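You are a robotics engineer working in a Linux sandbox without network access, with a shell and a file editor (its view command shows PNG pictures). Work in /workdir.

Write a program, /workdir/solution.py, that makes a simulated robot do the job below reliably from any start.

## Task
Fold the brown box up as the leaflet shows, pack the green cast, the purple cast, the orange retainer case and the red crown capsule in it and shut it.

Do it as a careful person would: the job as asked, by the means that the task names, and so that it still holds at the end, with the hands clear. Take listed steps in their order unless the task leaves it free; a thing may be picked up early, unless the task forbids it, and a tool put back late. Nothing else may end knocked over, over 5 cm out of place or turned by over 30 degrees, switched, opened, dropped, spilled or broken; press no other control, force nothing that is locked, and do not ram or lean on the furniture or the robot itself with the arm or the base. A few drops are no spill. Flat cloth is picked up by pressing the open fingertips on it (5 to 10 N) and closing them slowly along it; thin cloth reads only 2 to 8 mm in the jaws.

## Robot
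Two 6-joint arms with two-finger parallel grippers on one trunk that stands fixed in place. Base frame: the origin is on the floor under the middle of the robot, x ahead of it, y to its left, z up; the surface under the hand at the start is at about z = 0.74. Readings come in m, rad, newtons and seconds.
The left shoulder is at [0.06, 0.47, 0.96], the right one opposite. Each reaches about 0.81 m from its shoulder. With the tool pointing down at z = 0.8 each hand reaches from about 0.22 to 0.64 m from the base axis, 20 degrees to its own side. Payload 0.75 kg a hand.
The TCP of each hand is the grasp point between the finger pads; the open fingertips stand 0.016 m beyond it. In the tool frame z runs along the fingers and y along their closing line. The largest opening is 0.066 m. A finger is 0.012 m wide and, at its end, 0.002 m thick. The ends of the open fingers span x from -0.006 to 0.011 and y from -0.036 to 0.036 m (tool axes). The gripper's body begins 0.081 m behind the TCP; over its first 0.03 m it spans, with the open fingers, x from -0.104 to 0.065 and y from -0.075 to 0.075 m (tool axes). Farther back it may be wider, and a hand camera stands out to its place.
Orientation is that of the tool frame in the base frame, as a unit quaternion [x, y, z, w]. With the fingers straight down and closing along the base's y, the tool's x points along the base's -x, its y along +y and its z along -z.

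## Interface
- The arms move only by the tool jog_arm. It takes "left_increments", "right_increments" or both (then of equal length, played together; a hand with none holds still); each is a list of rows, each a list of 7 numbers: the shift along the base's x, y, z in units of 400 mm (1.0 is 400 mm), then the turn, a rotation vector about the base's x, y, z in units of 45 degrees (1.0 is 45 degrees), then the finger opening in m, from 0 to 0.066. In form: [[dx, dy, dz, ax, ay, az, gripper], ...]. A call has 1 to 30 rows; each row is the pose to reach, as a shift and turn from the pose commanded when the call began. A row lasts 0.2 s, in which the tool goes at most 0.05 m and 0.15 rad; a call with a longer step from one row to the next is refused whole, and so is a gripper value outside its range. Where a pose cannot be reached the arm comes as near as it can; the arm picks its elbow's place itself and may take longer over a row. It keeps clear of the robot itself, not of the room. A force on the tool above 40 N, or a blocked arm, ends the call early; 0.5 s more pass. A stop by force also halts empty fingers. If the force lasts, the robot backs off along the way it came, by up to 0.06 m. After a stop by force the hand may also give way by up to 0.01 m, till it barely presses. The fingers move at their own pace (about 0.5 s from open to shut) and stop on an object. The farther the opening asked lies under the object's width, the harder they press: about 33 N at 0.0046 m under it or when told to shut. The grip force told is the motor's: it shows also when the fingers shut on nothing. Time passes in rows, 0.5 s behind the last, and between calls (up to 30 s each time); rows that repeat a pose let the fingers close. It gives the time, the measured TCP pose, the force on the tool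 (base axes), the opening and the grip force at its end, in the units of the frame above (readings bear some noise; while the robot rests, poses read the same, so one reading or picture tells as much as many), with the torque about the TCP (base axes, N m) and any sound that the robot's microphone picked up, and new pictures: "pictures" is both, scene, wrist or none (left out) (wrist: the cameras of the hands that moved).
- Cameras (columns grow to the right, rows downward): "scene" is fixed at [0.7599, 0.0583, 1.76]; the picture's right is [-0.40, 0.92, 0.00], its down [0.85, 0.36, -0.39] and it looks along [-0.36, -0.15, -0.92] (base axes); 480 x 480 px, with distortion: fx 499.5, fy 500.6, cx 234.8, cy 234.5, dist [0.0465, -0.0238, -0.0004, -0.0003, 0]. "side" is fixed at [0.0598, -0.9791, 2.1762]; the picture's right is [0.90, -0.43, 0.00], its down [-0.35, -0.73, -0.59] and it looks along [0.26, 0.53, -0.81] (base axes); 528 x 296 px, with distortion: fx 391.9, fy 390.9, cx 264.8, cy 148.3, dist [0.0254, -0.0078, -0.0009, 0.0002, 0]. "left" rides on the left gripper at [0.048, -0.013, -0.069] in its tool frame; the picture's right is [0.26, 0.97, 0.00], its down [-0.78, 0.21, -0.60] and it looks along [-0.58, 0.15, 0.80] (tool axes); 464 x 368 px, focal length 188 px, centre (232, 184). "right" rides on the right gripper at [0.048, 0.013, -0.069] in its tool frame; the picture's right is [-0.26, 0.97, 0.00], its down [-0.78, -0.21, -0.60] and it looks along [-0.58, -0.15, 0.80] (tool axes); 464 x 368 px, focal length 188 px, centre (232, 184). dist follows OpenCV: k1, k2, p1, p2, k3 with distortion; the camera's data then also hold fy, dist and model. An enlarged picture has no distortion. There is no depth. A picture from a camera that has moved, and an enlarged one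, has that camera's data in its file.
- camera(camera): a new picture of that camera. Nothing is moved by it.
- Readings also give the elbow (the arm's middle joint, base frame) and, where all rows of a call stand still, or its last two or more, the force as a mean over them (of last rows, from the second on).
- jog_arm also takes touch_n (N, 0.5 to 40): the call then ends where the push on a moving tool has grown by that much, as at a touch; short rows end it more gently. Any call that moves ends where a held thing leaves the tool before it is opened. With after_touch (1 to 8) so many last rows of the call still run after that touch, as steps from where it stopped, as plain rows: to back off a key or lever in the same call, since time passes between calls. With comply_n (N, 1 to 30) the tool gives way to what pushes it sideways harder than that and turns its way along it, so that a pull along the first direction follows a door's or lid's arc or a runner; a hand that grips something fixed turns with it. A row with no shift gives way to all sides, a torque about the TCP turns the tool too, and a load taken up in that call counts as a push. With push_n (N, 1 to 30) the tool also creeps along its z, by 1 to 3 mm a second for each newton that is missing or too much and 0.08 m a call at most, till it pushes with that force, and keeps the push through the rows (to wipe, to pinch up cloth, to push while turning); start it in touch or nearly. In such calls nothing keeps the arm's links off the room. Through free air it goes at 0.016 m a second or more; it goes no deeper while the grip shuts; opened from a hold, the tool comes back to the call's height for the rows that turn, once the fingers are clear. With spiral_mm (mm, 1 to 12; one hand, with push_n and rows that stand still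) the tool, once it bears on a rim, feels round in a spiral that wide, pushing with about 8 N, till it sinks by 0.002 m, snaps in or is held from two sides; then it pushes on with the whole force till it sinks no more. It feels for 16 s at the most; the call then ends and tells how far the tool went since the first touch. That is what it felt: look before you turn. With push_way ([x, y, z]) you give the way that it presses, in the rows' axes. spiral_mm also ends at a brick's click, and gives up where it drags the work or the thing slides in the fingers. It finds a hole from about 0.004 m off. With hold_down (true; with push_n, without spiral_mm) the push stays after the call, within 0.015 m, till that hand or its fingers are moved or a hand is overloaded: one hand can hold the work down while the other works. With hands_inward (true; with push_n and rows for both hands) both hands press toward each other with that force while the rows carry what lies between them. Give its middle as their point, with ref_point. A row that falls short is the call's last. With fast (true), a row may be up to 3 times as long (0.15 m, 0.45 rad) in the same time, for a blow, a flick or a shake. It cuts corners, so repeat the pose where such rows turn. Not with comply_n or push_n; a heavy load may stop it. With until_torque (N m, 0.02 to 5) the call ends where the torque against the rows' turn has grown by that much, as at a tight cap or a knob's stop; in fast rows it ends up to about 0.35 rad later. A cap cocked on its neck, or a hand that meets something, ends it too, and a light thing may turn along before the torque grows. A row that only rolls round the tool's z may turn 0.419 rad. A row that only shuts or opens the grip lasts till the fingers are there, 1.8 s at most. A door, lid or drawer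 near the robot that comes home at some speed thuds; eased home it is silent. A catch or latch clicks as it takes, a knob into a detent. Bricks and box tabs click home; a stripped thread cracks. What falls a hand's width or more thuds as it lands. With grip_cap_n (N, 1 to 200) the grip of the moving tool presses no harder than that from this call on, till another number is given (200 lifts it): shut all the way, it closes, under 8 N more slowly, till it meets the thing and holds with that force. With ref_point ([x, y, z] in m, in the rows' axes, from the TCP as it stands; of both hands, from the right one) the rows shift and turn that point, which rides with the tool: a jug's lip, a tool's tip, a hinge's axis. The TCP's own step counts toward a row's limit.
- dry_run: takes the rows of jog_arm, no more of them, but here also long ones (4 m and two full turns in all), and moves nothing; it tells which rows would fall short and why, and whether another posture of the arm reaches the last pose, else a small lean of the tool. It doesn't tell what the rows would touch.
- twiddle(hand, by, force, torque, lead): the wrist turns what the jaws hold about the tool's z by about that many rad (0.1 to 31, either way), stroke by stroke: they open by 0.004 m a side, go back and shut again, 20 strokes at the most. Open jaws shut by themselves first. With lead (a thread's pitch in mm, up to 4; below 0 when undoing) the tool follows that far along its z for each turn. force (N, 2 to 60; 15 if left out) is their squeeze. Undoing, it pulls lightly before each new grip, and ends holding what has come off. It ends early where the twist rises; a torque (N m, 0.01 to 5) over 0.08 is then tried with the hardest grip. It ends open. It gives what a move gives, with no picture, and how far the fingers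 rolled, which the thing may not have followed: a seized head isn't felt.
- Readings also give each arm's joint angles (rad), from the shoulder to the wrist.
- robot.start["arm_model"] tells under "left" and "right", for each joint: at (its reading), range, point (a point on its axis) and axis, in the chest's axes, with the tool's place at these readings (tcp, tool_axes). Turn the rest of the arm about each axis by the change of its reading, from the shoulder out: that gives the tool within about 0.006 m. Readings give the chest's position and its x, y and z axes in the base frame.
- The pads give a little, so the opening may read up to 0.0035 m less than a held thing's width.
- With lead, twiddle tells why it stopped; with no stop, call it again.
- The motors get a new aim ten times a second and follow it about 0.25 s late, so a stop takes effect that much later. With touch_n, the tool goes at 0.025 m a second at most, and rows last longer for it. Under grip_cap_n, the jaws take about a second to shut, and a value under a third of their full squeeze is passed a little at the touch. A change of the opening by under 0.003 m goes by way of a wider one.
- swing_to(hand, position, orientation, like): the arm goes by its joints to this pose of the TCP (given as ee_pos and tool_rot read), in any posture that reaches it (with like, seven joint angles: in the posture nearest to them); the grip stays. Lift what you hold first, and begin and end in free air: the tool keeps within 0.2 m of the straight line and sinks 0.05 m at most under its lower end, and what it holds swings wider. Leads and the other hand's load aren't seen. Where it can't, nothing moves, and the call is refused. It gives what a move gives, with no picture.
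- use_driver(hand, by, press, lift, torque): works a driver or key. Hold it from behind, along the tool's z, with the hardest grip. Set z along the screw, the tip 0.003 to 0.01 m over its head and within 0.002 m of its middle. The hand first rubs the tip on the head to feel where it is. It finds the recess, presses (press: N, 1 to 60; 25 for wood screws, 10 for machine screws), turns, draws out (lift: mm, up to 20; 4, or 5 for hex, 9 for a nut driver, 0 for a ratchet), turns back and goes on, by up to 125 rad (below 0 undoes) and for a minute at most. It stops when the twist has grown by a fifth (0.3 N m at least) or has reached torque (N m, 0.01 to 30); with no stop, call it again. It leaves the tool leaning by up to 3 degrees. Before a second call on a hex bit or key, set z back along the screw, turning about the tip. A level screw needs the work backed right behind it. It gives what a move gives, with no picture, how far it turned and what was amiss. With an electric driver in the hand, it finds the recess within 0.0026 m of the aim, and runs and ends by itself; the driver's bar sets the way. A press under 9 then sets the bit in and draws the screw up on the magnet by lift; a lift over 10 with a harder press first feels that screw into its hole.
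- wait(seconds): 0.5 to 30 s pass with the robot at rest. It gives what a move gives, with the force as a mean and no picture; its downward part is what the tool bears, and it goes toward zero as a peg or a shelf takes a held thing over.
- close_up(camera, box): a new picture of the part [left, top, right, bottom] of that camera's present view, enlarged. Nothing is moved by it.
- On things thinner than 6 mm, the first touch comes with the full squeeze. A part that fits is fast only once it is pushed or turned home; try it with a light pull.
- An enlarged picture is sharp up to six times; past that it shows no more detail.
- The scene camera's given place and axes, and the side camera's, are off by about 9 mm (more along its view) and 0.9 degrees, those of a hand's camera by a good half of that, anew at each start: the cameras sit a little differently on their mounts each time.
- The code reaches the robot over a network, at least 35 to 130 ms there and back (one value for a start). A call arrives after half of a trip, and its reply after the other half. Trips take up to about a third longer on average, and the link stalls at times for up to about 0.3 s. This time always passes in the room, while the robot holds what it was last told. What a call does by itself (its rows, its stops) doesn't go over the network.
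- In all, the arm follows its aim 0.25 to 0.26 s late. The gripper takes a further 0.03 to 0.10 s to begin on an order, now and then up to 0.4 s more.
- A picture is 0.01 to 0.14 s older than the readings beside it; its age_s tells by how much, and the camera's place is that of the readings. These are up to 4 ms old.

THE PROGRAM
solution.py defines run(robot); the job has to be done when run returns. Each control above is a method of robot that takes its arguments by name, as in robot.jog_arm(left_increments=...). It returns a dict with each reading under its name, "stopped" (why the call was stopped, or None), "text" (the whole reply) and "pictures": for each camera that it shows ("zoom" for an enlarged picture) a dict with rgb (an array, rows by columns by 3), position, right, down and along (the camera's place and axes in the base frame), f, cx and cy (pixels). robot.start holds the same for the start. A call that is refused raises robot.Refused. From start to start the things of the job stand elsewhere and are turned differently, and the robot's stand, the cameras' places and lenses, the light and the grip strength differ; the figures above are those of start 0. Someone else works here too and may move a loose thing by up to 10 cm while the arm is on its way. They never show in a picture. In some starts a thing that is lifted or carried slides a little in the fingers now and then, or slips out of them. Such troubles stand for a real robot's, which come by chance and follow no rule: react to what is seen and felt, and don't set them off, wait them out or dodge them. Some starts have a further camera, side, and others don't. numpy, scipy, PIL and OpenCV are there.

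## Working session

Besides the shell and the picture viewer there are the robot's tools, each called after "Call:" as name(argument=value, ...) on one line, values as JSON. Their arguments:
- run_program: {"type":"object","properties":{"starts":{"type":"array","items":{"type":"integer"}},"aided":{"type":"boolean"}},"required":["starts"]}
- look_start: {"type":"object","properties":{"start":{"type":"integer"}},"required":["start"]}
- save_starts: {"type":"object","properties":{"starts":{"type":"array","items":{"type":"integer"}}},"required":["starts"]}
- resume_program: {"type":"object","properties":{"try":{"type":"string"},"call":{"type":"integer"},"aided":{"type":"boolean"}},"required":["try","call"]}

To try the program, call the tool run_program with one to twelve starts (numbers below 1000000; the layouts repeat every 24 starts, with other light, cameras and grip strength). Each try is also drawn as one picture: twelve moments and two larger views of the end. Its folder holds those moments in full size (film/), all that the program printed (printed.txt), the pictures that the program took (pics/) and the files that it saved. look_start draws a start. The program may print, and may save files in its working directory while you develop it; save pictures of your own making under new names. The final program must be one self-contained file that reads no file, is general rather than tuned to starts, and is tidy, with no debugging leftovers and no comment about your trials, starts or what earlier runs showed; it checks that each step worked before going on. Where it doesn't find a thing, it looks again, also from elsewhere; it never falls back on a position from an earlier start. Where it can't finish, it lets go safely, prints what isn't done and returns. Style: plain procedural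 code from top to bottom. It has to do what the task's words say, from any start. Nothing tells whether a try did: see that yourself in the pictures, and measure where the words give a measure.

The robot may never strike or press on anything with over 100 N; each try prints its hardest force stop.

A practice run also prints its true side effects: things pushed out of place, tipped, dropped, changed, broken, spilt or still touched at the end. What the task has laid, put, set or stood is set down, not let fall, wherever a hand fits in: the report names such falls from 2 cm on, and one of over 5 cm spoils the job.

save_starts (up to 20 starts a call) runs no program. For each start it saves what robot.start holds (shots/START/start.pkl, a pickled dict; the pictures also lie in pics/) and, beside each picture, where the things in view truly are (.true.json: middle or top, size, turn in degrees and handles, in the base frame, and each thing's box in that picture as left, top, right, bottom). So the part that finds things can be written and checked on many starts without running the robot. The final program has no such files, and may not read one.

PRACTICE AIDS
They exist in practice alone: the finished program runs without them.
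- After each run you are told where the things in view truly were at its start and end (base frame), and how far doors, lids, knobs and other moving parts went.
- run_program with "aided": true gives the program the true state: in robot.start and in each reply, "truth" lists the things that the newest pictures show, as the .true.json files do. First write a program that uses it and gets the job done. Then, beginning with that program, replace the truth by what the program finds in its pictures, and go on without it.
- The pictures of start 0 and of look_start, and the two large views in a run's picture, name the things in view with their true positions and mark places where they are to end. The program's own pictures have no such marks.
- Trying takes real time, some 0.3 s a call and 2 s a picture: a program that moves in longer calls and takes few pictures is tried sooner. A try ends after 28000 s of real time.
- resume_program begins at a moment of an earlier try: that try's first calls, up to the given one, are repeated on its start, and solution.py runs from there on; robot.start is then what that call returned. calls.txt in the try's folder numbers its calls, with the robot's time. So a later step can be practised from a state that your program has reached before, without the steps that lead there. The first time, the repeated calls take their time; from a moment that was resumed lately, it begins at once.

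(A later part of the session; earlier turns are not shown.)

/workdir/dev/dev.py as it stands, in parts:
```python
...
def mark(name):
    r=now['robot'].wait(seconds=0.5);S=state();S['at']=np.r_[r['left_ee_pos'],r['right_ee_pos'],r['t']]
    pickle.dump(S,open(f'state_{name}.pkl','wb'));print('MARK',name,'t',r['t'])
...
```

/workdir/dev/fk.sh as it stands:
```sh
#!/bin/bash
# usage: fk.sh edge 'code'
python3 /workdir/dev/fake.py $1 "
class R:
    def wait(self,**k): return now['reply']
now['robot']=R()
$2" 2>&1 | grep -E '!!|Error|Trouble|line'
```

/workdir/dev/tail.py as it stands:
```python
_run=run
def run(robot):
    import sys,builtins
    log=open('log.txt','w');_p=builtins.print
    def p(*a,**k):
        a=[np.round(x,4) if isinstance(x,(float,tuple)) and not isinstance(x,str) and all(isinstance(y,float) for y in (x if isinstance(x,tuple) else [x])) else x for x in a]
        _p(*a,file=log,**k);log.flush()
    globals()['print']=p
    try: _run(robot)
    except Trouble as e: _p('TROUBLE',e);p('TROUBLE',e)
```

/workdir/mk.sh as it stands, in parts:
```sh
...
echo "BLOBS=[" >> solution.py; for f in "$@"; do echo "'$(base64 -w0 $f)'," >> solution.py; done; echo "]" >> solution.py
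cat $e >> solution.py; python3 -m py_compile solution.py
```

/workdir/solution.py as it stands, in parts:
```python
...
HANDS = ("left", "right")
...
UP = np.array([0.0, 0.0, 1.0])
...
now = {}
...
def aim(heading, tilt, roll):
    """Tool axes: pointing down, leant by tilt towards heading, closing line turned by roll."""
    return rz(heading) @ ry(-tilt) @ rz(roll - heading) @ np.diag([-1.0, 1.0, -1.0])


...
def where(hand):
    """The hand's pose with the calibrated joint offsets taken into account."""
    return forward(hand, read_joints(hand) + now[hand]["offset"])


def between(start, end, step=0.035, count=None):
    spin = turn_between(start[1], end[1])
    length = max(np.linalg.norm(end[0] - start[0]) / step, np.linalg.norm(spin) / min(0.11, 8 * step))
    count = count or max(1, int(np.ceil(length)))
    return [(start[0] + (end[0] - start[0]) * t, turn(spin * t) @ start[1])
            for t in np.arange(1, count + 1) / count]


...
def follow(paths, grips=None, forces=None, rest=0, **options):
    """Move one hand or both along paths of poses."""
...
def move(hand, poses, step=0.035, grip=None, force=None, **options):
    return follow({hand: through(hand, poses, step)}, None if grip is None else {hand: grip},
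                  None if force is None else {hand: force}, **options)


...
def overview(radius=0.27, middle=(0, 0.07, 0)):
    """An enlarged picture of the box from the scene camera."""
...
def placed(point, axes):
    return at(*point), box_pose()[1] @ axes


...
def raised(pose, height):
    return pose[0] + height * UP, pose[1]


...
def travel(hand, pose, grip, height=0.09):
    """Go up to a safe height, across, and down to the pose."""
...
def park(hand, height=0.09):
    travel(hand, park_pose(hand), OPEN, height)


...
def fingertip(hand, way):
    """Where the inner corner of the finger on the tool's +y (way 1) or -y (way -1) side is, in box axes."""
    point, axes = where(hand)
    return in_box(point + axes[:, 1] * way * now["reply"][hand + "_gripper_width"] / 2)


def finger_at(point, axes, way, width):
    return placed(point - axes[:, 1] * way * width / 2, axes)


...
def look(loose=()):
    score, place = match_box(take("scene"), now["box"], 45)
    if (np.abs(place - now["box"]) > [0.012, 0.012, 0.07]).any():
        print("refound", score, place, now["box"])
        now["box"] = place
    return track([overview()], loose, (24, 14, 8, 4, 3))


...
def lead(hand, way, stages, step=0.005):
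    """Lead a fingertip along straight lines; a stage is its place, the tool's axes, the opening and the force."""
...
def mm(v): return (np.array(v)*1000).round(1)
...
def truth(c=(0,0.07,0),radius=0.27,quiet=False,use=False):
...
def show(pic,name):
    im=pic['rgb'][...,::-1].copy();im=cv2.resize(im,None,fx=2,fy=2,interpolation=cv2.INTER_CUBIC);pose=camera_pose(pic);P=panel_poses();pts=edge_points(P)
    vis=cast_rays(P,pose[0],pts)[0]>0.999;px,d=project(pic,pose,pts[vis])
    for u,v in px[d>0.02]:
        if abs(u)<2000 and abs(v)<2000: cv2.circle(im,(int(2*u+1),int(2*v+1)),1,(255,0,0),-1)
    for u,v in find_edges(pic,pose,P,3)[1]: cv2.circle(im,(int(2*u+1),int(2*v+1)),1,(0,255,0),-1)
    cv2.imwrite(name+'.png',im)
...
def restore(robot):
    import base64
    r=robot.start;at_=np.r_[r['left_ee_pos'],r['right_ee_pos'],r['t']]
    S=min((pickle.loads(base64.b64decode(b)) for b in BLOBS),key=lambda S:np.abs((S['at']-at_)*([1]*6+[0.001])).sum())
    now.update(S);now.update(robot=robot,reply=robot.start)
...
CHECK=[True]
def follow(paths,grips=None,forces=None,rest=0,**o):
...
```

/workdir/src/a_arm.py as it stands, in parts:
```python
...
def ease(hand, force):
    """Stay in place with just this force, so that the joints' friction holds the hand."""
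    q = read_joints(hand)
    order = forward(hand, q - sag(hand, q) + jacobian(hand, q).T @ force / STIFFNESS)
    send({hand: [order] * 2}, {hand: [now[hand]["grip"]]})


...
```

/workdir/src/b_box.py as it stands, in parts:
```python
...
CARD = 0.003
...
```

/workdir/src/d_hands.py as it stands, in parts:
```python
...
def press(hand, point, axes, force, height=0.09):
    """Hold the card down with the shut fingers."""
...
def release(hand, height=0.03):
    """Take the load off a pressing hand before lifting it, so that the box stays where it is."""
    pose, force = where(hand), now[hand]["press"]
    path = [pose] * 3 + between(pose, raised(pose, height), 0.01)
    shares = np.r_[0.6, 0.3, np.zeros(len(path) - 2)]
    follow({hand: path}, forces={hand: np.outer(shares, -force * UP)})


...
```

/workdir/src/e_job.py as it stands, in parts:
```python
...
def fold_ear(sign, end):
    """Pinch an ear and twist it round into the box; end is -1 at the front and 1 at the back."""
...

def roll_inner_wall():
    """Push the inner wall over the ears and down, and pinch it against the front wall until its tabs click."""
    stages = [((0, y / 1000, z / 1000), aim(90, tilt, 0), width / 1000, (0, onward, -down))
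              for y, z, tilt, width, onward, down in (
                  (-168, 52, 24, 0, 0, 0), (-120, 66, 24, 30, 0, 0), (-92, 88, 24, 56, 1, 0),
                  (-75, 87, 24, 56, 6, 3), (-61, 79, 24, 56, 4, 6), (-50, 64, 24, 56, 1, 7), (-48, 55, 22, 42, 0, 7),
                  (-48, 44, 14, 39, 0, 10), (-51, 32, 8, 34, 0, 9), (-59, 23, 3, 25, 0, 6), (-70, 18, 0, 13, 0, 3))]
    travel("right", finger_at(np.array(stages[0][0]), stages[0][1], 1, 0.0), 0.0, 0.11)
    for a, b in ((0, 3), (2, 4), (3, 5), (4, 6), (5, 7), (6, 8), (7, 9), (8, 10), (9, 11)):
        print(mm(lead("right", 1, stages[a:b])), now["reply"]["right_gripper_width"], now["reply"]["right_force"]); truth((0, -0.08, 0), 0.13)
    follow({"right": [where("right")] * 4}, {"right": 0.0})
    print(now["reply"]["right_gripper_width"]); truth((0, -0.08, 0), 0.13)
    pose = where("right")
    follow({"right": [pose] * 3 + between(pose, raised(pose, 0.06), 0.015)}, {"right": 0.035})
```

```bash
cd /workdir && ls runs | tail -20 && ls runs/030_start3 runs/030_start21 && cat runs/030_start3/printed.txt | tail -60 && grep -n "447\.\|446\.7\|477\.4" runs/030_start3/calls.txt; grep -n "529\.4\|561\.3" runs/030_start21/calls.txt; ls tmp | head -50
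```

```text
019_start21
019_start22
019_start3
020_start3
021_start3
022_start3
023_start3
024_start3
025_start3
026_start3
027_start3
028_start3
029_start21
029_start22
029_start3
029_start8
030_start21
030_start22
030_start3
030_start8
runs/030_start21:
calls.txt
film
film.png
pics
printed.txt
solution.py
state_ears.pkl
state_far.pkl
state_front.pkl
state_locked.pkl
state_near.pkl
state_p2.pkl
state_placed.pkl
state_survey.pkl
tr.png
tr1.png
tr2.png

runs/030_start3:
calls.txt
film
film.png
pics
printed.txt
solution.py
state_ears.pkl
state_far.pkl
state_front.pkl
state_locked.pkl
state_near.pkl
state_p2.pkl
state_placed.pkl
state_survey.pkl
tr.png
tr1.png
tr2.png
      T ([0.375, 0.045, 0.741], -23.0, 0) ffe=-32 fs=147 fbe=-32
LOOK [ 0.372   0.0433 -0.4128] {'far side': (87, 39)}
MARK far t 201.8
rocked 0.002 29.0
      T ([0.359, 0.052, 0.796], -24.0, 36) fs=87 nbe=2 ns=36 fbe=-15 ffe=-15 bw=11 nw=4
LOOK [ 0.3722  0.0441 -0.408 ] {'far side': (84, 39)}
  bend 142.35909639627135 147 9
  bend 145.62591351150698 147 10.628180720745728
      T ([0.376, 0.044, 0.741], -23.0, 0) nbe=-35 ns=148 fs=86 nfe=-35 ffe=-15 fbe=-15
      T ([0.376, 0.044, 0.741], -23.0, 0) nbe=-34 ns=148 fs=86 nfe=-34 ffe=-15 fbe=-15
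LOOK [ 0.3727  0.0427 -0.4125] {'far side': (85, 39)}
      T ([0.376, 0.044, 0.741], -23.0, 0) nbe=-18
MARK near t 297.4
refound 0.944743 [ 0.394   0.032  -0.0952] [0.3862 0.0287 0.0619]
placed [ 0.3945  0.0316 -0.092 ] [0.385 0.03  0.   ]
placed [ 0.3869  0.0267 -0.0401] [0.385 0.03  0.   ]
MARK p2 t 357.7
pinched 0.002
      T ([0.39, 0.028, 0.741], -2.0, 0) ffe=140 fs=88 fbe=-15 nbe=-18 ns=88
  !! right travel<fold_ear<go reach 0.553 pitch 1.22 roll 2.92 lift 1.02 
  !! right move<fold_ear<go reach 0.445 pitch 0.91 roll 2.93 lift 0.81 
  !! right fold_ear<go<run reach 0.444 pitch 0.83 roll 2.92 lift 0.81 
pinched 0.002
      T ([0.39, 0.028, 0.741], -2.0, 0) nfe=140 ns=90 fbe=-15 nbe=-18 fs=88
LOOK [ 0.3873  0.0271 -0.0405] {'far side': (87, 39)}
      T ([0.391, 0.029, 0.742], -2.0, 0) nbe=-18
MARK ears t 446.7
  hook 6 11.599392133200126 -0.0012083121741203046 -0.0015001591570923817
(42.02414567800395, 0.08869900342985276)
      T ([0.391, 0.029, 0.741], -2.0, 0) iw=11 wt=13 fw=32 ffe=84 nfe=84 fs=88 fbe=-15 ns=88 nbe=-18
(82.15789629111697, 0.04499990217962815)
      T ([0.391, 0.029, 0.741], -2.0, 0) wt=2 fw=84 ffe=89 nfe=89 fs=85 fbe=-15 ns=86 nbe=-18
      T ([0.39, 0.029, 0.741], -2.0, 0) fw=47 fs=85 fbe=-15 ns=86 ffe=84 nbe=-17 nfe=84
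MARK front t 477.4
[  1.  -91.9  89.4] 0.0554 [-0.8, -2.3, -6.9]
      T ([0.39, 0.029, 0.741], -2.0, 0) iw=3 wt=3 fw=83 ffe=88 fs=84 nfe=88 fbe=-15 ns=85 nbe=-17
[ -0.4 -72.9  86.3] 0.0554 [-6.8, -9.8, 1.5]
      T ([0.39, 0.029, 0.741], -2.0, 0) iw=7 wt=9 fw=91 ffe=91 nfe=90 fs=84 fbe=-15 ns=85 nbe=-17
[ -0.5 -58.8  76.5] 0.0554 [-3.0, -7.7, 5.8]
      T ([0.39, 0.029, 0.741], -2.0, 0) iw=13 wt=28 fw=91 ffe=92 nfe=92 fs=84 fbe=-15 ns=85 nbe=-17
[ -1.  -49.1  59.6] 0.0558 [-6.0, -6.2, 6.3]
      T ([0.39, 0.029, 0.741], -2.0, 0) wt=58 iw=12 fw=91 ffe=96 nfe=96 fs=85 fbe=-15 ns=85 nbe=-17
[ -0.9 -50.5  48.9] 0.0421 [-6.0, -7.0, 6.7]
      T ([0.39, 0.029, 0.741], -2.0, 0) wt=79 iw=12 fw=88 ffe=95 nfe=95 fs=87 fbe=-15 ns=87 nbe=-17
[ -1.  -52.7  35.1] 0.0394 [-5.4, -8.7, 8.6]
      T ([0.39, 0.029, 0.741], -2.0, 0) wt=98 iw=20 fw=87 ffe=90 nfe=90 fs=90 fbe=-15 ns=90 nbe=-17
[ -4.8 -51.4  24.5] 0.0347 [-7.1, -7.6, 5.9]
      T ([0.39, 0.029, 0.741], -2.0, 0) wt=98 iw=36 fw=88 nfe=90 ffe=90 fs=90 fbe=-15 ns=90 nbe=-17
   >> stopped in row 3 (right hand): the held thing left the tool; the commanded pose is now the measured one
[ -4.4 -59.4  18.6] 0.0257 [7.6, 13.6, -2.4]
      T ([0.39, 0.029, 0.741], -2.0, 0) iw=51 wt=97 fw=88 nfe=90 ffe=90 fs=90 fbe=-15 ns=90 nbe=-17
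[ -3.5 -63.6  21.7] 0.0191 [-9.4, -9.7, 1.4]
      T ([0.391, 0.029, 0.744], -2.0, 2) iw=62 fw=89 wt=97 bw=2 nfe=90 ffe=90 fs=90 fbe=-15 ns=90 nbe=-17
0.0191
      T ([0.391, 0.03, 0.743], -2.0, 1) iw=63 fw=89 wt=96 nfe=90 ffe=90 fs=90 fbe=-15 ns=90 nbe=-17
      T ([0.393, 0.046, 0.741], -2.0, 0) iw=32 wt=55 fw=51 fs=88 nfe=86 ns=88 ffe=85 fbe=-15 nbe=-17
refound 0.8440998 [ 0.39    0.044  -0.0405] [ 0.3873  0.0271 -0.0405]
LOOK [ 0.3903  0.0444 -0.0344] {}
      T ([0.393, 0.046, 0.741], -2.0, 0) nbe=-17
MARK locked t 512.9
187:187 446.7 s wait
202:202 477.4 s wait
221:221 529.4 s wait
236:236 561.3 s wait
a.png
all.pkl
all0.png
all1.png
blank.png
e.py
e2.py
geo.py
lay.py
leaf.png
rect.py
st1.pkl
st15.pkl
st8.pkl
t.py
```

View /workdir/start0/pics/000_scene.png

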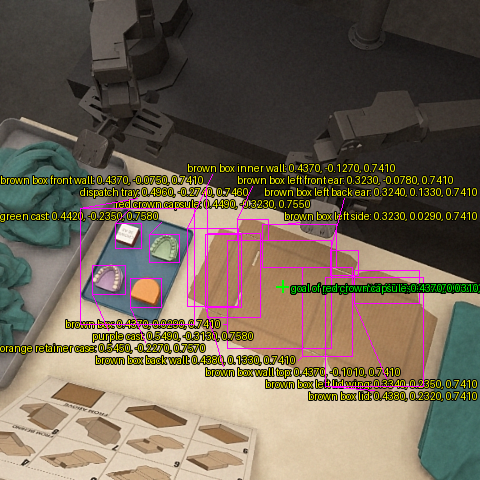

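View /workdir/tmp/leaf.png

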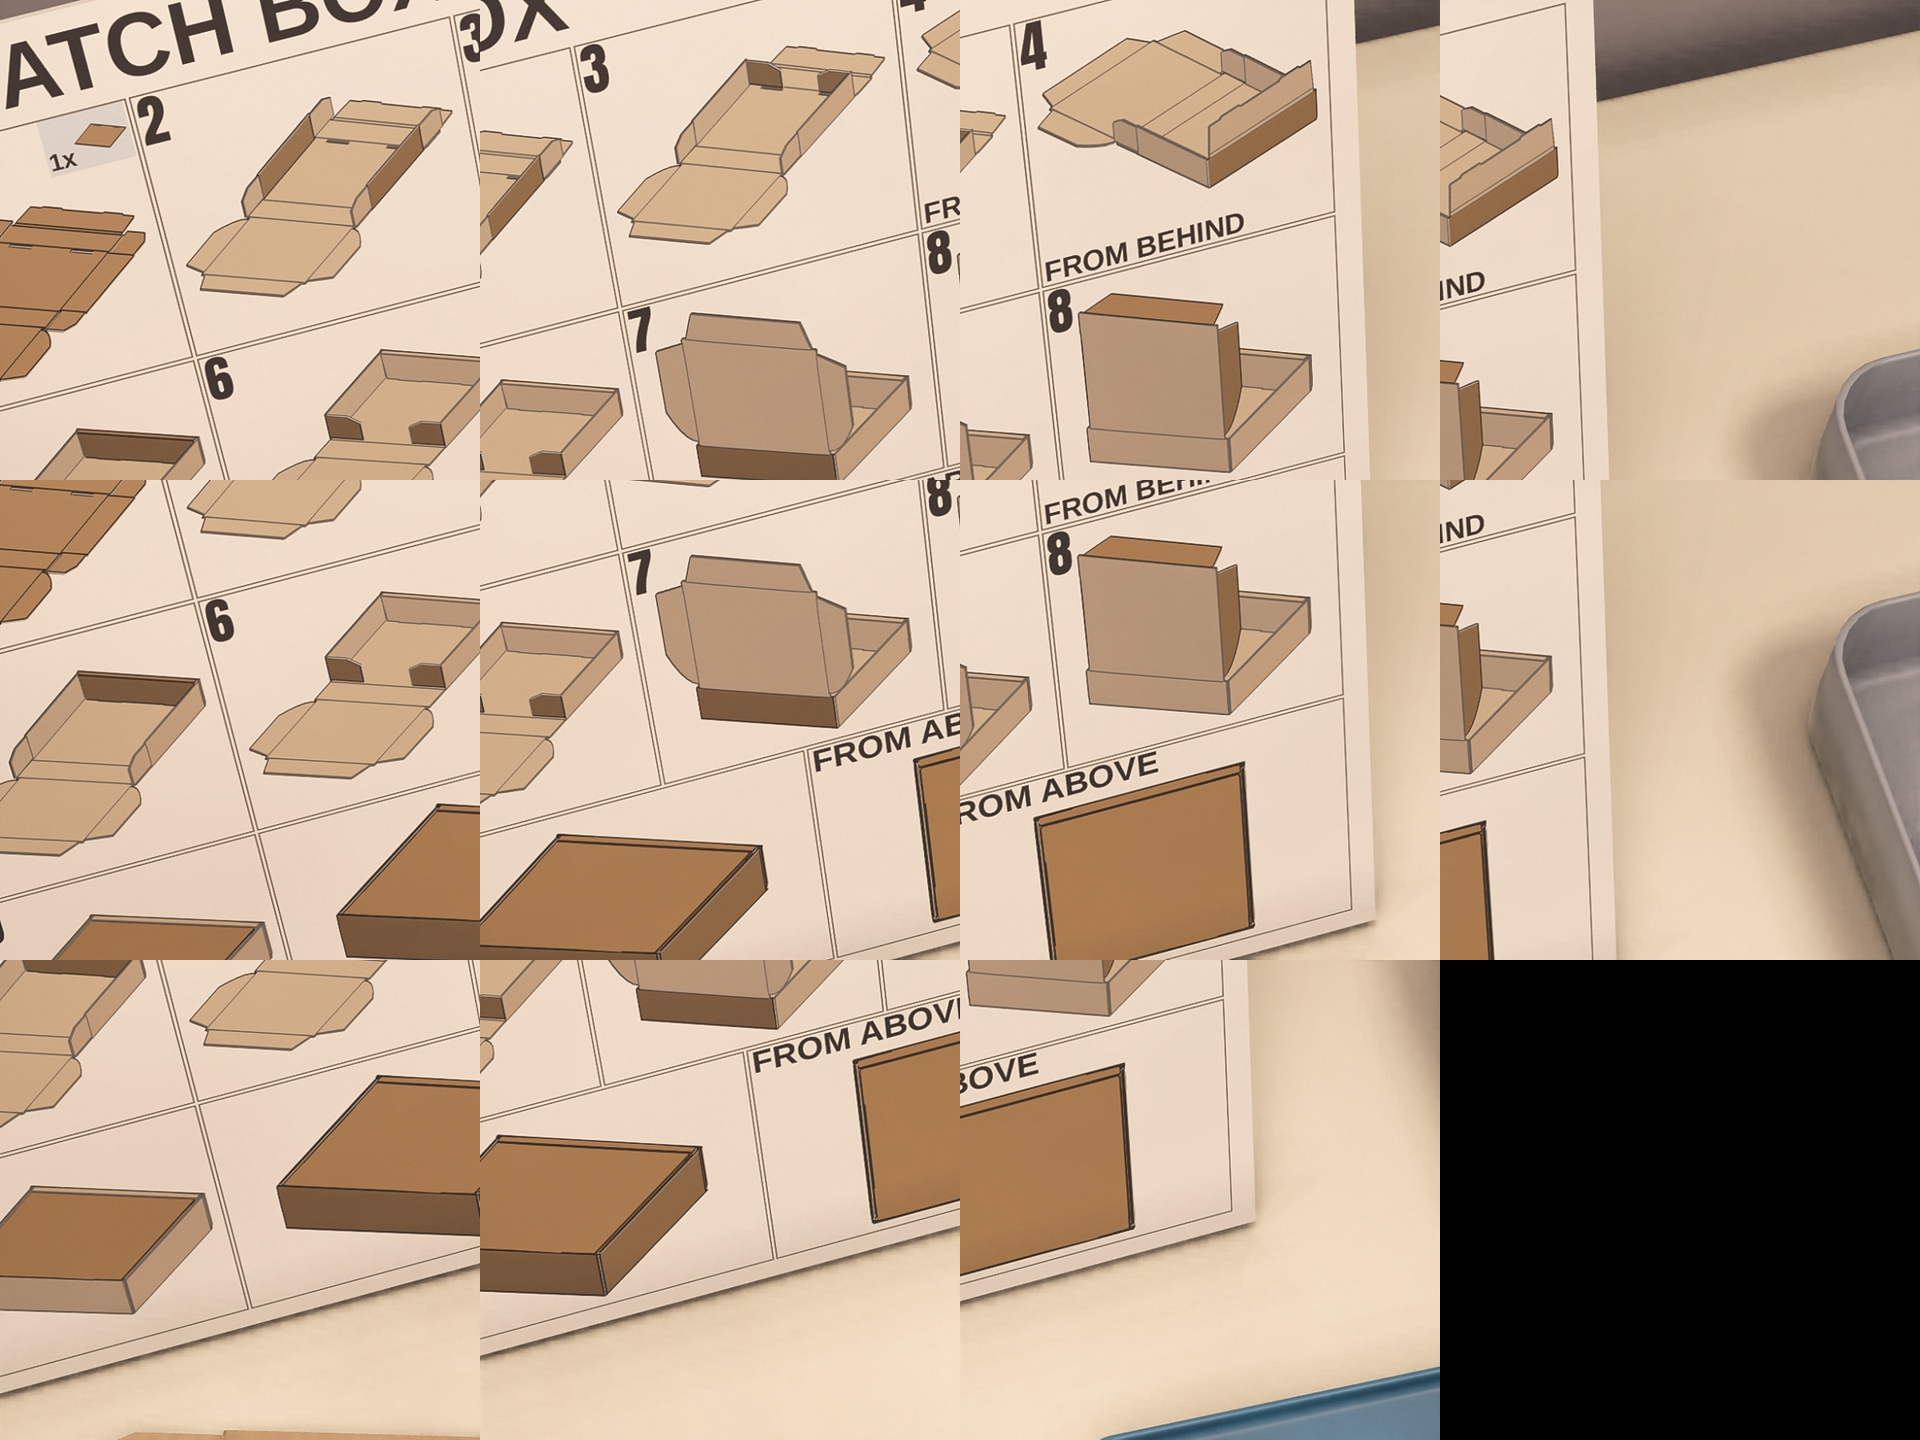

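View /workdir/runs/030_start3/tr.png

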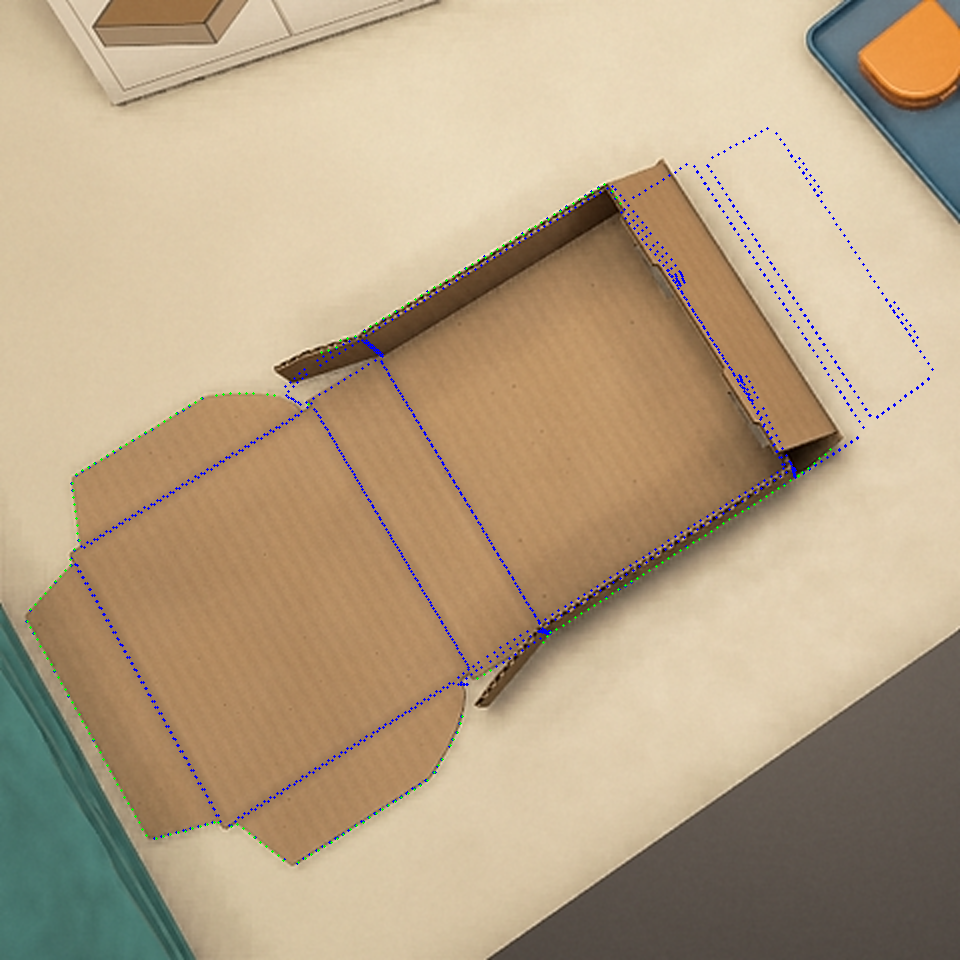

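```bash
cd /workdir && sed -i 's#cat \$e >> solution.py#cat $e dev/tail.py >> solution.py#' mk.sh && cat mk.sh && cat > tmp/h.py <<'EOF'
def both_park():
    for h in HANDS: park(h,0.1)
def lk(*n,name=None):
    both_park();c=look(n);print('LOOK',now['box'],{k:(round(now['angles'].get(k,0)),c[k]) for k in n})
    if name: show(overview(),name)
def st(h='right'):
    r=now['reply'];print('  ',h,mm(fingertip(h,1)),mm(fingertip(h,-1)),r[h+'_gripper_width'],r[h+'_grip_force'],r[h+'_force'])
EOF
cat tmp/h.py > tmp/e.py; cat >> tmp/e.py <<'EOF'
def T(): truth((0,-0.08,0),0.13)
def run(robot):
    restore(robot);CHECK[0]=False
    stages = [((0, y / 1000, z / 1000), aim(90, tilt, 0), width / 1000, (0, onward, -down))
              for y, z, tilt, width, onward, down in (
                  (-168, 52, 24, 0, 0, 0), (-120, 66, 24, 30, 0, 0), (-92, 88, 24, 56, 1, 0),
                  (-75, 87, 24, 56, 6, 3), (-61, 79, 24, 56, 4, 6), (-50, 64, 24, 56, 1, 7), (-48, 55, 22, 42, 0, 7),
                  (-48, 44, 14, 39, 0, 10), (-48, 30, 8, 38, 0, 9), (-51, 17, 0, 35, 0, 6), (-56, 9, -5, 30, 0, 3))]
    travel("right", finger_at(np.array(stages[0][0]), stages[0][1], 1, 0.0), 0.0, 0.11)
    lead('right',1,stages[:9]);st();T()
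    lead('right',1,stages[8:10]);st();T()
    lead('right',1,stages[9:11]);st();T()
    follow({"right": [where("right")] * 4}, {"right": 0.0});st();T()
    goal=placed((0,-0.078,0.012),aim(90,-5,0))
    move('right',[goal],0.003);st();T()
    move('right',[raised(goal,0.004)],0.003,force=6*UP);st();T()
    move('right',[raised(goal,0.0)],0.003,force=-6*UP);st();T()
    pose = where("right")
    follow({"right": [pose] * 3 + between(pose, raised(pose, 0.06), 0.015)}, {"right": 0.035});T()
EOF
./mk.sh tmp/e.py runs/030_start3/state_front.pkl
```

```text
#!/bin/bash
# usage: mk.sh exp.py [state.pkl ...]
cd /workdir; e=$1; shift; cat src/*.py dev/dev.py dev/check.py > solution.py
echo "BLOBS=[" >> solution.py; for f in "$@"; do echo "'$(base64 -w0 $f)'," >> solution.py; done; echo "]" >> solution.py
cat $e dev/tail.py >> solution.py; python3 -m py_compile solution.py
```

Call:
resume_program(try="030_start3", call=202, aided=true)

```text
start 3: the program ran to its end; ended at 499 s after 18 calls; force stops 0; side effects: post box is still touched; picture: runs/031_start3/film.png
truly, at the start (base frame, m): brown box middle [0.308, -0.007, 0.741], turned 0.0 degrees; green cast middle [0.351, -0.233, 0.758], turned -85.0 degrees; brown box inside top [0.308, -0.006, 0.743], turned 0.0 degrees; purple cast middle [0.46, -0.308, 0.758], turned -85.0 degrees; orange retainer case middle [0.454, -0.222, 0.757], turned -85.0 degrees; red crown capsule middle [0.361, -0.322, 0.755], turned -85.0 degrees; brown box left side middle [0.194, -0.006, 0.741], turned to 0.0 degrees (shut 90.0, open 0.0); brown box front wall middle [0.307, -0.112, 0.741], turned to -0.0 degrees (shut 90.0, open 0.0); brown box back wall middle [0.309, 0.097, 0.741], turned to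 -0.0 degrees (shut 90.0, open 0.0); brown box wall top middle [0.307, -0.137, 0.741], turned to -0.0 degrees (shut 90.0, open 0.0); brown box right side middle [0.422, -0.008, 0.741], turned to 0.0 degrees (shut 90.0, open 0.0); brown box left back ear middle [0.195, 0.097, 0.741], turned to 0.0 degrees (shut 90.0, open 0.0); brown box left front ear middle [0.193, -0.113, 0.741], turned to -0.0 degrees (shut 90.0, open 0.0); brown box inner wall middle [0.307, -0.163, 0.741], turned to 0.0 degrees (shut 90.0, open 0.0); brown box right back ear middle [0.423, 0.095, 0.741], turned to 0.0 degrees (shut 90.0, open 0.0); brown box right front ear middle [0.421, -0.115, 0.741], turned to -0.0 degrees (shut 90.0, open 0.0)
truly, at the end (base frame, m): brown box middle [0.391, 0.03, 0.741], turned -2.0 degrees; green cast middle [0.351, -0.234, 0.758], turned -85.0 degrees; brown box inside top [0.391, 0.032, 0.743], turned -2.0 degrees; purple cast middle [0.46, -0.308, 0.758], turned -85.0 degrees; orange retainer case middle [0.453, -0.222, 0.757], turned -85.0 degrees; red crown capsule middle [0.361, -0.322, 0.755], turned -85.0 degrees; brown box inner wall middle [0.389, -0.055, 0.788], turned to 60.7 degrees (shut 90.0, open 0.0); brown box back wall middle [0.394, 0.135, 0.742], turned to 0.3 degrees (shut 90.0, open 0.0); brown box wall top middle [0.388, -0.078, 0.78], turned to 55.1 degrees (shut 90.0, open 0.0); brown box front wall middle [0.388, -0.065, 0.759], turned to 51.7 degrees (shut 90.0, open 0.0); brown box right front ear middle [0.453, -0.052, 0.765], turned to 85.4 degrees (shut 90.0, open 0.0); brown box left front ear middle [0.325, -0.048, 0.765], turned to 85.7 degrees (shut 90.0, open 0.0); brown box right side middle [0.483, 0.028, 0.764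], turned to 87.6 degrees (shut 90.0, open 0.0); brown box right back ear middle [0.493, 0.13, 0.764], turned to -14.9 degrees (shut 90.0, open 0.0); brown box left side middle [0.299, 0.033, 0.764], turned to 88.0 degrees (shut 90.0, open 0.0); brown box left back ear middle [0.294, 0.136, 0.764], turned to -17.4 degrees (shut 90.0, open 0.0)
truly, parts that move: brown box left side turns from 90 (shut) to 0 (open) degrees: 0 at the start, 0 to 148.3 on the way, 88 at the end; brown box front wall turns from 90 (shut) to 0 (open) degrees: -0 at the start, -0.1 to 90.8 on the way, 51.7 at the end; brown box back wall turns from 90 (shut) to 0 (open) degrees: -0 at the start, -0.1 to 11 on the way, 0.3 at the end; brown box wall top turns from 90 (shut) to 0 (open) degrees: -0 at the start, -0 to 97.7 on the way, 55.1 at the end; brown box right side turns from 90 (shut) to 0 (open) degrees: 0 at the start, 0 to 147.6 on the way, 87.6 at the end; brown box left back ear turns from 90 (shut) to 0 (open) degrees: 0 at the start, -34.8 to 1.8 on the way, -17.4 at the end; brown box left front ear turns from 90 (shut) to 0 (open) degrees: -0 at the start, -34.8 to 140.5 on the way, 85.7 at the end; brown box inner wall turns from 90 (shut) to 0 (open) degrees: 0 at the start, 0 to 110.5 on the way, 60.7 at the end
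```

```bash
cd /workdir && cat runs/031_start3/log.txt
```

```text
   right [ -4.2 -50.6  20.6] [ -4.1 -88.5  15.9] 0.0382 1.0 [-5.8, -7.3, 6.4]
      T ([0.39, 0.029, 0.741], -2.0, 0) iw=40 wt=98 fw=88 nfe=90 ffe=90 fs=90 fbe=-15 ns=90 nbe=-17
   right [ -3.7 -49.3  14.1] [ -3.6 -85.2  14.3] 0.0359 1.0 [-7.4, -8.6, 5.0]
      T ([0.39, 0.029, 0.741], -2.0, 0) iw=44 fw=88 wt=98 nfe=90 ffe=90 fs=90 fbe=-15 ns=90 nbe=-17
   right [ -3.3 -57.2   7.8] [ -3.4 -84.8  10.3] 0.0277 3.1 [-10.6, -14.2, 3.4]
      T ([0.39, 0.029, 0.741], -2.0, 0) iw=58 fw=89 wt=98 ffe=90 nfe=90 fs=90 fbe=-15 ns=90 nbe=-17
   right [ -2.5 -64.4   9.2] [ -2.5 -83.4  11.1] 0.0191 27.8 [-1.3, -6.1, 1.8]
      T ([0.391, 0.03, 0.741], -2.0, 0) iw=90 fw=91 wt=76 ffe=91 nfe=91 fs=90 fbe=-15 ns=90 nbe=-17
   right [ -1.6 -74.   10.2] [ -1.6 -82.6  11. ] 0.0086 28.8 [9.3, 13.4, -4.4]
      T ([0.391, 0.03, 0.741], -2.0, 0) iw=110 fw=90 wt=70 ffe=90 nfe=90 fs=90 fbe=-15 ns=90 nbe=-17
   right [ -1.8 -74.1  10.7] [ -1.8 -82.7  11.5] 0.0086 28.9 [4.4, 6.2, -14.4]
      T ([0.391, 0.03, 0.742], -2.0, 0) iw=110 fw=90 wt=70 ffe=90 nfe=90 fs=90 fbe=-15 ns=90 nbe=-17
   right [ -1.8 -74.   10.4] [ -1.8 -82.6  11.2] 0.0086 29.6 [4.4, 5.5, -4.5]
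      T ([0.391, 0.03, 0.742], -2.0, 0) iw=110 fw=90 wt=70 ffe=90 nfe=90 fs=90 fbe=-15 ns=90 nbe=-17
      T ([0.391, 0.03, 0.741], -2.0, 0) iw=61 wt=55 fw=52 ffe=85 nfe=86 fs=88 fbe=-15 ns=88 nbe=-17
```

```bash
cd /workdir && tail -20 runs/031_start3/calls.txt; cat tmp/h.py > tmp/e.py; cat >> tmp/e.py <<'EOF'
def T(): truth((0,-0.08,0),0.13)
def run(robot):
    restore(robot);CHECK[0]=False
    stages = [((0, y / 1000, z / 1000), aim(90, tilt, 0), width / 1000, (0, onward, -down))
              for y, z, tilt, width, onward, down in (
                  (-168, 52, 24, 0, 0, 0), (-120, 66, 24, 30, 0, 0), (-92, 88, 24, 56, 1, 0),
                  (-75, 87, 24, 56, 6, 3), (-61, 79, 24, 56, 4, 6), (-50, 64, 24, 56, 1, 7), (-48, 55, 22, 42, 0, 7),
                  (-48, 44, 14, 39, 0, 10), (-48, 30, 8, 38, 0, 9), (-51, 17, 0, 35, 0, 6), (-56, 11, -3, 30, 0, 3))]
    travel("right", finger_at(np.array(stages[0][0]), stages[0][1], 1, 0.0), 0.0, 0.11)
    lead('right',1,stages);st();T()
    goal=placed((0,-0.078,0.013),aim(90,-2,0))
    move('right',[goal],0.003,grip=0.0,rest=2);st();T()
    mark('pinched')
    for f in (15,22,28,33):
        follow({'right':[where('right')]*2},forces={'right':-f*UP},rest=1);st();T()
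    pose = where("right")
    follow({"right": [pose] * 3 + between(pose, raised(pose, 0.06), 0.015)}, {"right": 0.035});T()
EOF
./mk.sh tmp/e.py runs/030_start3/state_front.pkl
```

```text
201 476.3 s close_up
202 477.4 s wait
203 479.4 s jog_arm
204 486.2 s jog_arm
205 489.3 s jog_arm
206 489.3 s close_up
207 490.8 s jog_arm
208 490.8 s close_up
209 492.0 s jog_arm
210 492.1 s close_up
211 493.5 s jog_arm
212 493.5 s close_up
213 494.5 s jog_arm
214 494.6 s close_up
215 495.6 s jog_arm
216 495.7 s close_up
217 496.4 s jog_arm
218 496.5 s close_up
219 498.7 s jog_arm
220 498.9 s close_up
```

Call:
resume_program(try="030_start3", call=202, aided=true)

```text
start 3: the program ran to its end; ended at 501 s after 17 calls; force stops 1, the hardest at 40 N; side effects: post box is still touched; picture: runs/032_start3/film.png
truly, at the start (base frame, m): brown box middle [0.308, -0.007, 0.741], turned 0.0 degrees; green cast middle [0.351, -0.233, 0.758], turned -85.0 degrees; brown box inside top [0.308, -0.006, 0.743], turned 0.0 degrees; purple cast middle [0.46, -0.308, 0.758], turned -85.0 degrees; orange retainer case middle [0.454, -0.222, 0.757], turned -85.0 degrees; red crown capsule middle [0.361, -0.322, 0.755], turned -85.0 degrees; brown box left side middle [0.194, -0.006, 0.741], turned to 0.0 degrees (shut 90.0, open 0.0); brown box front wall middle [0.307, -0.112, 0.741], turned to -0.0 degrees (shut 90.0, open 0.0); brown box back wall middle [0.309, 0.097, 0.741], turned to -0.0 degrees (shut 90.0, open 0.0); brown box wall top middle [0.307, -0.137, 0.741], turned to -0.0 degrees (shut 90.0, open 0.0); brown box right side middle [0.422, -0.008, 0.741], turned to 0.0 degrees (shut 90.0, open 0.0); brown box left back ear middle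 [0.195, 0.097, 0.741], turned to 0.0 degrees (shut 90.0, open 0.0); brown box left front ear middle [0.193, -0.113, 0.741], turned to -0.0 degrees (shut 90.0, open 0.0); brown box inner wall middle [0.307, -0.163, 0.741], turned to 0.0 degrees (shut 90.0, open 0.0); brown box right back ear middle [0.423, 0.095, 0.741], turned to 0.0 degrees (shut 90.0, open 0.0); brown box right front ear middle [0.421, -0.115, 0.741], turned to -0.0 degrees (shut 90.0, open 0.0)
truly, at the end (base frame, m): brown box middle [0.391, 0.029, 0.741], turned -2.0 degrees; green cast middle [0.351, -0.234, 0.758], turned -85.0 degrees; brown box inside top [0.391, 0.031, 0.743], turned -2.0 degrees; purple cast middle [0.46, -0.308, 0.758], turned -85.0 degrees; orange retainer case middle [0.453, -0.222, 0.757], turned -85.0 degrees; red crown capsule middle [0.361, -0.322, 0.755], turned -85.0 degrees; brown box wall top middle [0.388, -0.049, 0.787], turned to 81.9 degrees (shut 90.0, open 0.0); brown box back wall middle [0.394, 0.134, 0.742], turned to 0.1 degrees (shut 90.0, open 0.0); brown box inner wall middle [0.388, -0.045, 0.765], turned to 97.1 degrees (shut 90.0, open 0.0); brown box front wall middle [0.388, -0.052, 0.764], turned to 89.4 degrees (shut 90.0, open 0.0); brown box left front ear middle [0.325, -0.047, 0.764], turned to 89.6 degrees (shut 90.0, open 0.0); brown box right front ear middle [0.452, -0.051, 0.765], turned to 89.6 degrees (shut 90.0, open 0.0); brown box right side middle [0.483, 0.026, 0.764], turned to 88.9 degrees (shut 90.0, open 0.0); brown box right back ear middle [0.493, 0.129, 0.764], turned to -14.9 degrees (shut 90.0, open 0.0); brown box left side middle [0.299, 0.032, 0.764], turned to 89.1 degrees (shut 90.0, open 0.0); brown box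 left back ear middle [0.295, 0.135, 0.764], turned to -17.4 degrees (shut 90.0, open 0.0)
truly, parts that move: brown box left side turns from 90 (shut) to 0 (open) degrees: 0 at the start, 0 to 90.4 on the way, 89.1 at the end; brown box front wall turns from 90 (shut) to 0 (open) degrees: -0 at the start, -0 to 90.8 on the way, 89.4 at the end; brown box back wall turns from 90 (shut) to 0 (open) degrees: -0 at the start, -0 to 0.2 on the way, 0.1 at the end; brown box wall top turns from 90 (shut) to 0 (open) degrees: -0 at the start, -0 to 97.5 on the way, 81.9 at the end; brown box right side turns from 90 (shut) to 0 (open) degrees: 0 at the start, 0 to 90.4 on the way, 88.9 at the end; brown box left back ear turns from 90 (shut) to 0 (open) degrees: 0 at the start, -17.4 to 0 on the way, -17.4 at the end; brown box left front ear turns from 90 (shut) to 0 (open) degrees: -0 at the start, -0 to 94.2 on the way, 89.6 at the end; brown box inner wall turns from 90 (shut) to 0 (open) degrees: 0 at the start, 0 to 110.8 on the way, 97.1 at the end
```

```bash
cd /workdir && cat runs/032_start3/log.txt
```

```text
   right [ -2.4 -54.   12. ] [ -2.4 -83.9  13.7] 0.03 4.7 [-5.0, -6.7, 6.1]
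      T ([0.39, 0.029, 0.741], -2.0, 0) iw=53 fw=89 wt=98 ffe=90 nfe=90 fs=90 fbe=-15 ns=90 nbe=-17
   right [ -1.6 -74.   14.9] [ -1.6 -82.6  15.2] 0.0086 28.7 [1.9, 3.7, 2.0]
      T ([0.391, 0.03, 0.741], -2.0, 0) iw=111 fw=90 wt=69 ffe=90 nfe=90 fs=89 fbe=-15 ns=89 nbe=-17
MARK pinched t 493.3
   right [ -1.8 -74.2  14.4] [ -1.8 -82.4  14.7] 0.0082 29.2 [0.6, 1.3, 21.5]
      T ([0.391, 0.03, 0.741], -2.0, 0) iw=110 fw=90 wt=70 ffe=90 nfe=90 fs=89 fbe=-15 ns=89 nbe=-17
   right [ -1.8 -74.1  13.5] [ -1.8 -82.7  13.8] 0.0086 29.2 [-0.4, 0.4, 28.7]
      T ([0.391, 0.03, 0.741], -2.0, 0) iw=104 fw=90 wt=76 ffe=90 nfe=90 fs=89 fbe=-15 ns=89 nbe=-17
   >> heard: click, click
   right [ -2.  -73.9  12.3] [ -2.  -82.5  12.6] 0.0086 28.9 [8.7, 10.6, 36.1]
      T ([0.39, 0.03, 0.741], -2.0, 0) iw=99 fw=90 wt=82 ffe=90 nfe=90 fs=89 fbe=-15 ns=89 nbe=-17
   >> stopped in row 3 (right hand): the force on the tool passed its limit at 40 N (the readings are from after the stop); the commanded pose is now the measured one
   right [ -2.3 -74.3  12.4] [ -2.3 -82.9  12.7] 0.0086 29.4 [-3.6, -4.5, 3.2]
      T ([0.391, 0.03, 0.741], -2.0, 0) iw=98 fw=90 wt=83 ffe=90 nfe=90 fs=89 fbe=-15 ns=89 nbe=-17
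      T ([0.391, 0.029, 0.741], -2.0, 0) wt=82 iw=97 fw=89 nfe=90 ffe=90 fs=89 fbe=-15 ns=89 nbe=-17
```

```bash
cd /workdir
python3 - <<'EOF'
import re
s=open('/workdir/src/e_job.py').read()
i=s.index('def roll_inner_wall')
s=s[:i]+'''def roll_inner_wall():
    """Push the inner wall over the ears and down, and pinch it against the front wall until its tabs click."""
    stages = [((0, y / 1000, z / 1000), aim(90, tilt, 0), width / 1000, (0, onward, -down))
              for y, z, tilt, width, onward, down in (
                  (-168, 52, 24, 0, 0, 0), (-120, 66, 24, 30, 0, 0), (-92, 88, 24, 56, 1, 0),
                  (-75, 87, 24, 56, 6, 3), (-61, 79, 24, 56, 4, 6), (-50, 64, 24, 56, 1, 7), (-48, 55, 22, 42, 0, 7),
                  (-48, 44, 14, 39, 0, 10), (-48, 30, 8, 38, 0, 9), (-51, 17, 2, 35, 0, 6), (-56, 11, 2, 30, 0, 3))]
    travel("right", finger_at(np.array(stages[0][0]), stages[0][1], 1, 0.0), 0.0, 0.11)
    lead("right", 1, stages)
    move("right", [placed((0, -0.078, 0.012), aim(90, 4, 0))], 0.003, grip=0.0, rest=2)
    st(); truth((0, -0.08, 0), 0.13)
    point = where("right")[0]
    for force, tilt, cap in ((16, -5, 20), (22, 4, 20), (22, -5, 20), (28, -5, 20)):
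        follow({"right": between(where("right"), (point, placed(point, aim(90, tilt, 0))[1]), count=4)},
               forces={"right": -force * UP}, rest=1, grip_cap_n=cap)
        st(); truth((0, -0.08, 0), 0.13)
    pose = where("right")
    ease("right", 0 * UP)
    follow({"right": [pose] * 3 + between(pose, raised(pose, 0.055), 0.015)}, {"right": 0.03}, grip_cap_n=200)
'''
open('/workdir/src/e_job.py','w').write(s)
EOF
cat tmp/h.py > tmp/e.py; cat >> tmp/e.py <<'EOF'
def T(): truth((0,-0.08,0),0.13)
def run(robot):
    restore(robot);CHECK[0]=False
    roll_inner_wall();T()
    press('right',(0,-0.078,0.048),aim(90,10,0),22,0.06);T();release('right');T()
    release('left');now['angles'].update({'front wall':90,'wall top':90,'inner wall':90});lk(name='tr');truth();mark('locked')
    CHECK[0]=True
    press('right',(0,-0.01,CARD),aim(90,25,0),16)
    fold_ear(1,1);fold_ear(-1,1);release('right');lk(name='tr2');truth();mark('ears2')
EOF
./mk.sh tmp/e.py runs/030_start3/state_front.pkl; cat dev/fake.py; dev/fk.sh 0.3 "now['box']=np.array([0.387,0.03,0.]);now['angles'].update({'front wall':90,'wall top':90,'inner wall':90,'far side':89,'near side':89,'far front ear':90,'near front ear':90})
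press('right',(0,-0.01,CARD),aim(90,25,0),16)
fold_ear(1,1);fold_ear(-1,1)"
```

```text
# offline kinematic run: python3 dev/fake.py edge 'code'
import sys,pickle,numpy as np
sys.path.insert(0,'/workdir')
import solution as s
from scipy.spatial.transform import Rotation
class Rb: start=pickle.load(open('/workdir/shots/1/start.pkl','rb'))
s.begin(Rb);s.prepare_cameras();now=s.now;now['reply']=dict(Rb.start)
def put(h,pose,w):
    now['reply'][h+'_tool_rot']=Rotation.from_matrix(pose[1]).as_quat();now['reply'][h+'_ee_pos']=pose[0]-pose[1]@s.TIP;now['reply'][h+'_gripper_width']=w;now[h]['grip']=w
def f(paths,grips=None,forces=None,rest=0,**o):
    for h,p in paths.items(): put(h,p[-1],np.atleast_1d((grips or {}).get(h,now[h]['grip']))[-1])
    return True
s._follow=f
for h in s.HANDS: now[h]["sure"]=True
s.look=s.track=lambda *a,**k:{n:99 for n in s.PANELS}
s.ease=s.truth=s.take=s.overview=s.show=s.mark=lambda *a,**k:{}
for h in s.HANDS: put(h,s.park_pose(h),s.OPEN)
now['edge']=float(sys.argv[1]);now['box']=np.array([max(0.375,now['edge']+0.11),0.045,np.radians(-25)])
exec(sys.argv[2],s.__dict__)
  !! left fold_ear<<module><<module> reach 0.555 pitch 1.17 roll 1.64 lift 1.15 cam/other rail -12 cam/other dummy 1 cam/other fingers 1
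  !! left fold_ear<<module><<module> reach 0.551 pitch 1.15 roll 1.52 lift 1.13 cam/other rail -13 cam/other fingers 3
  !! left fold_ear<<module><<module> reach 0.470 pitch 0.90 roll 2.70 lift 0.88 dummy/other rail -15 dummy/other cam -12 dummy/other motor -15 dummy/other fingers -15
  !! left fold_ear<<module><<module> reach 0.469 pitch 0.89 roll 1.02 lift 0.88 dummy/other rail -15 dummy/other cam 0 dummy/other motor -10 dummy/other fingers -15
```

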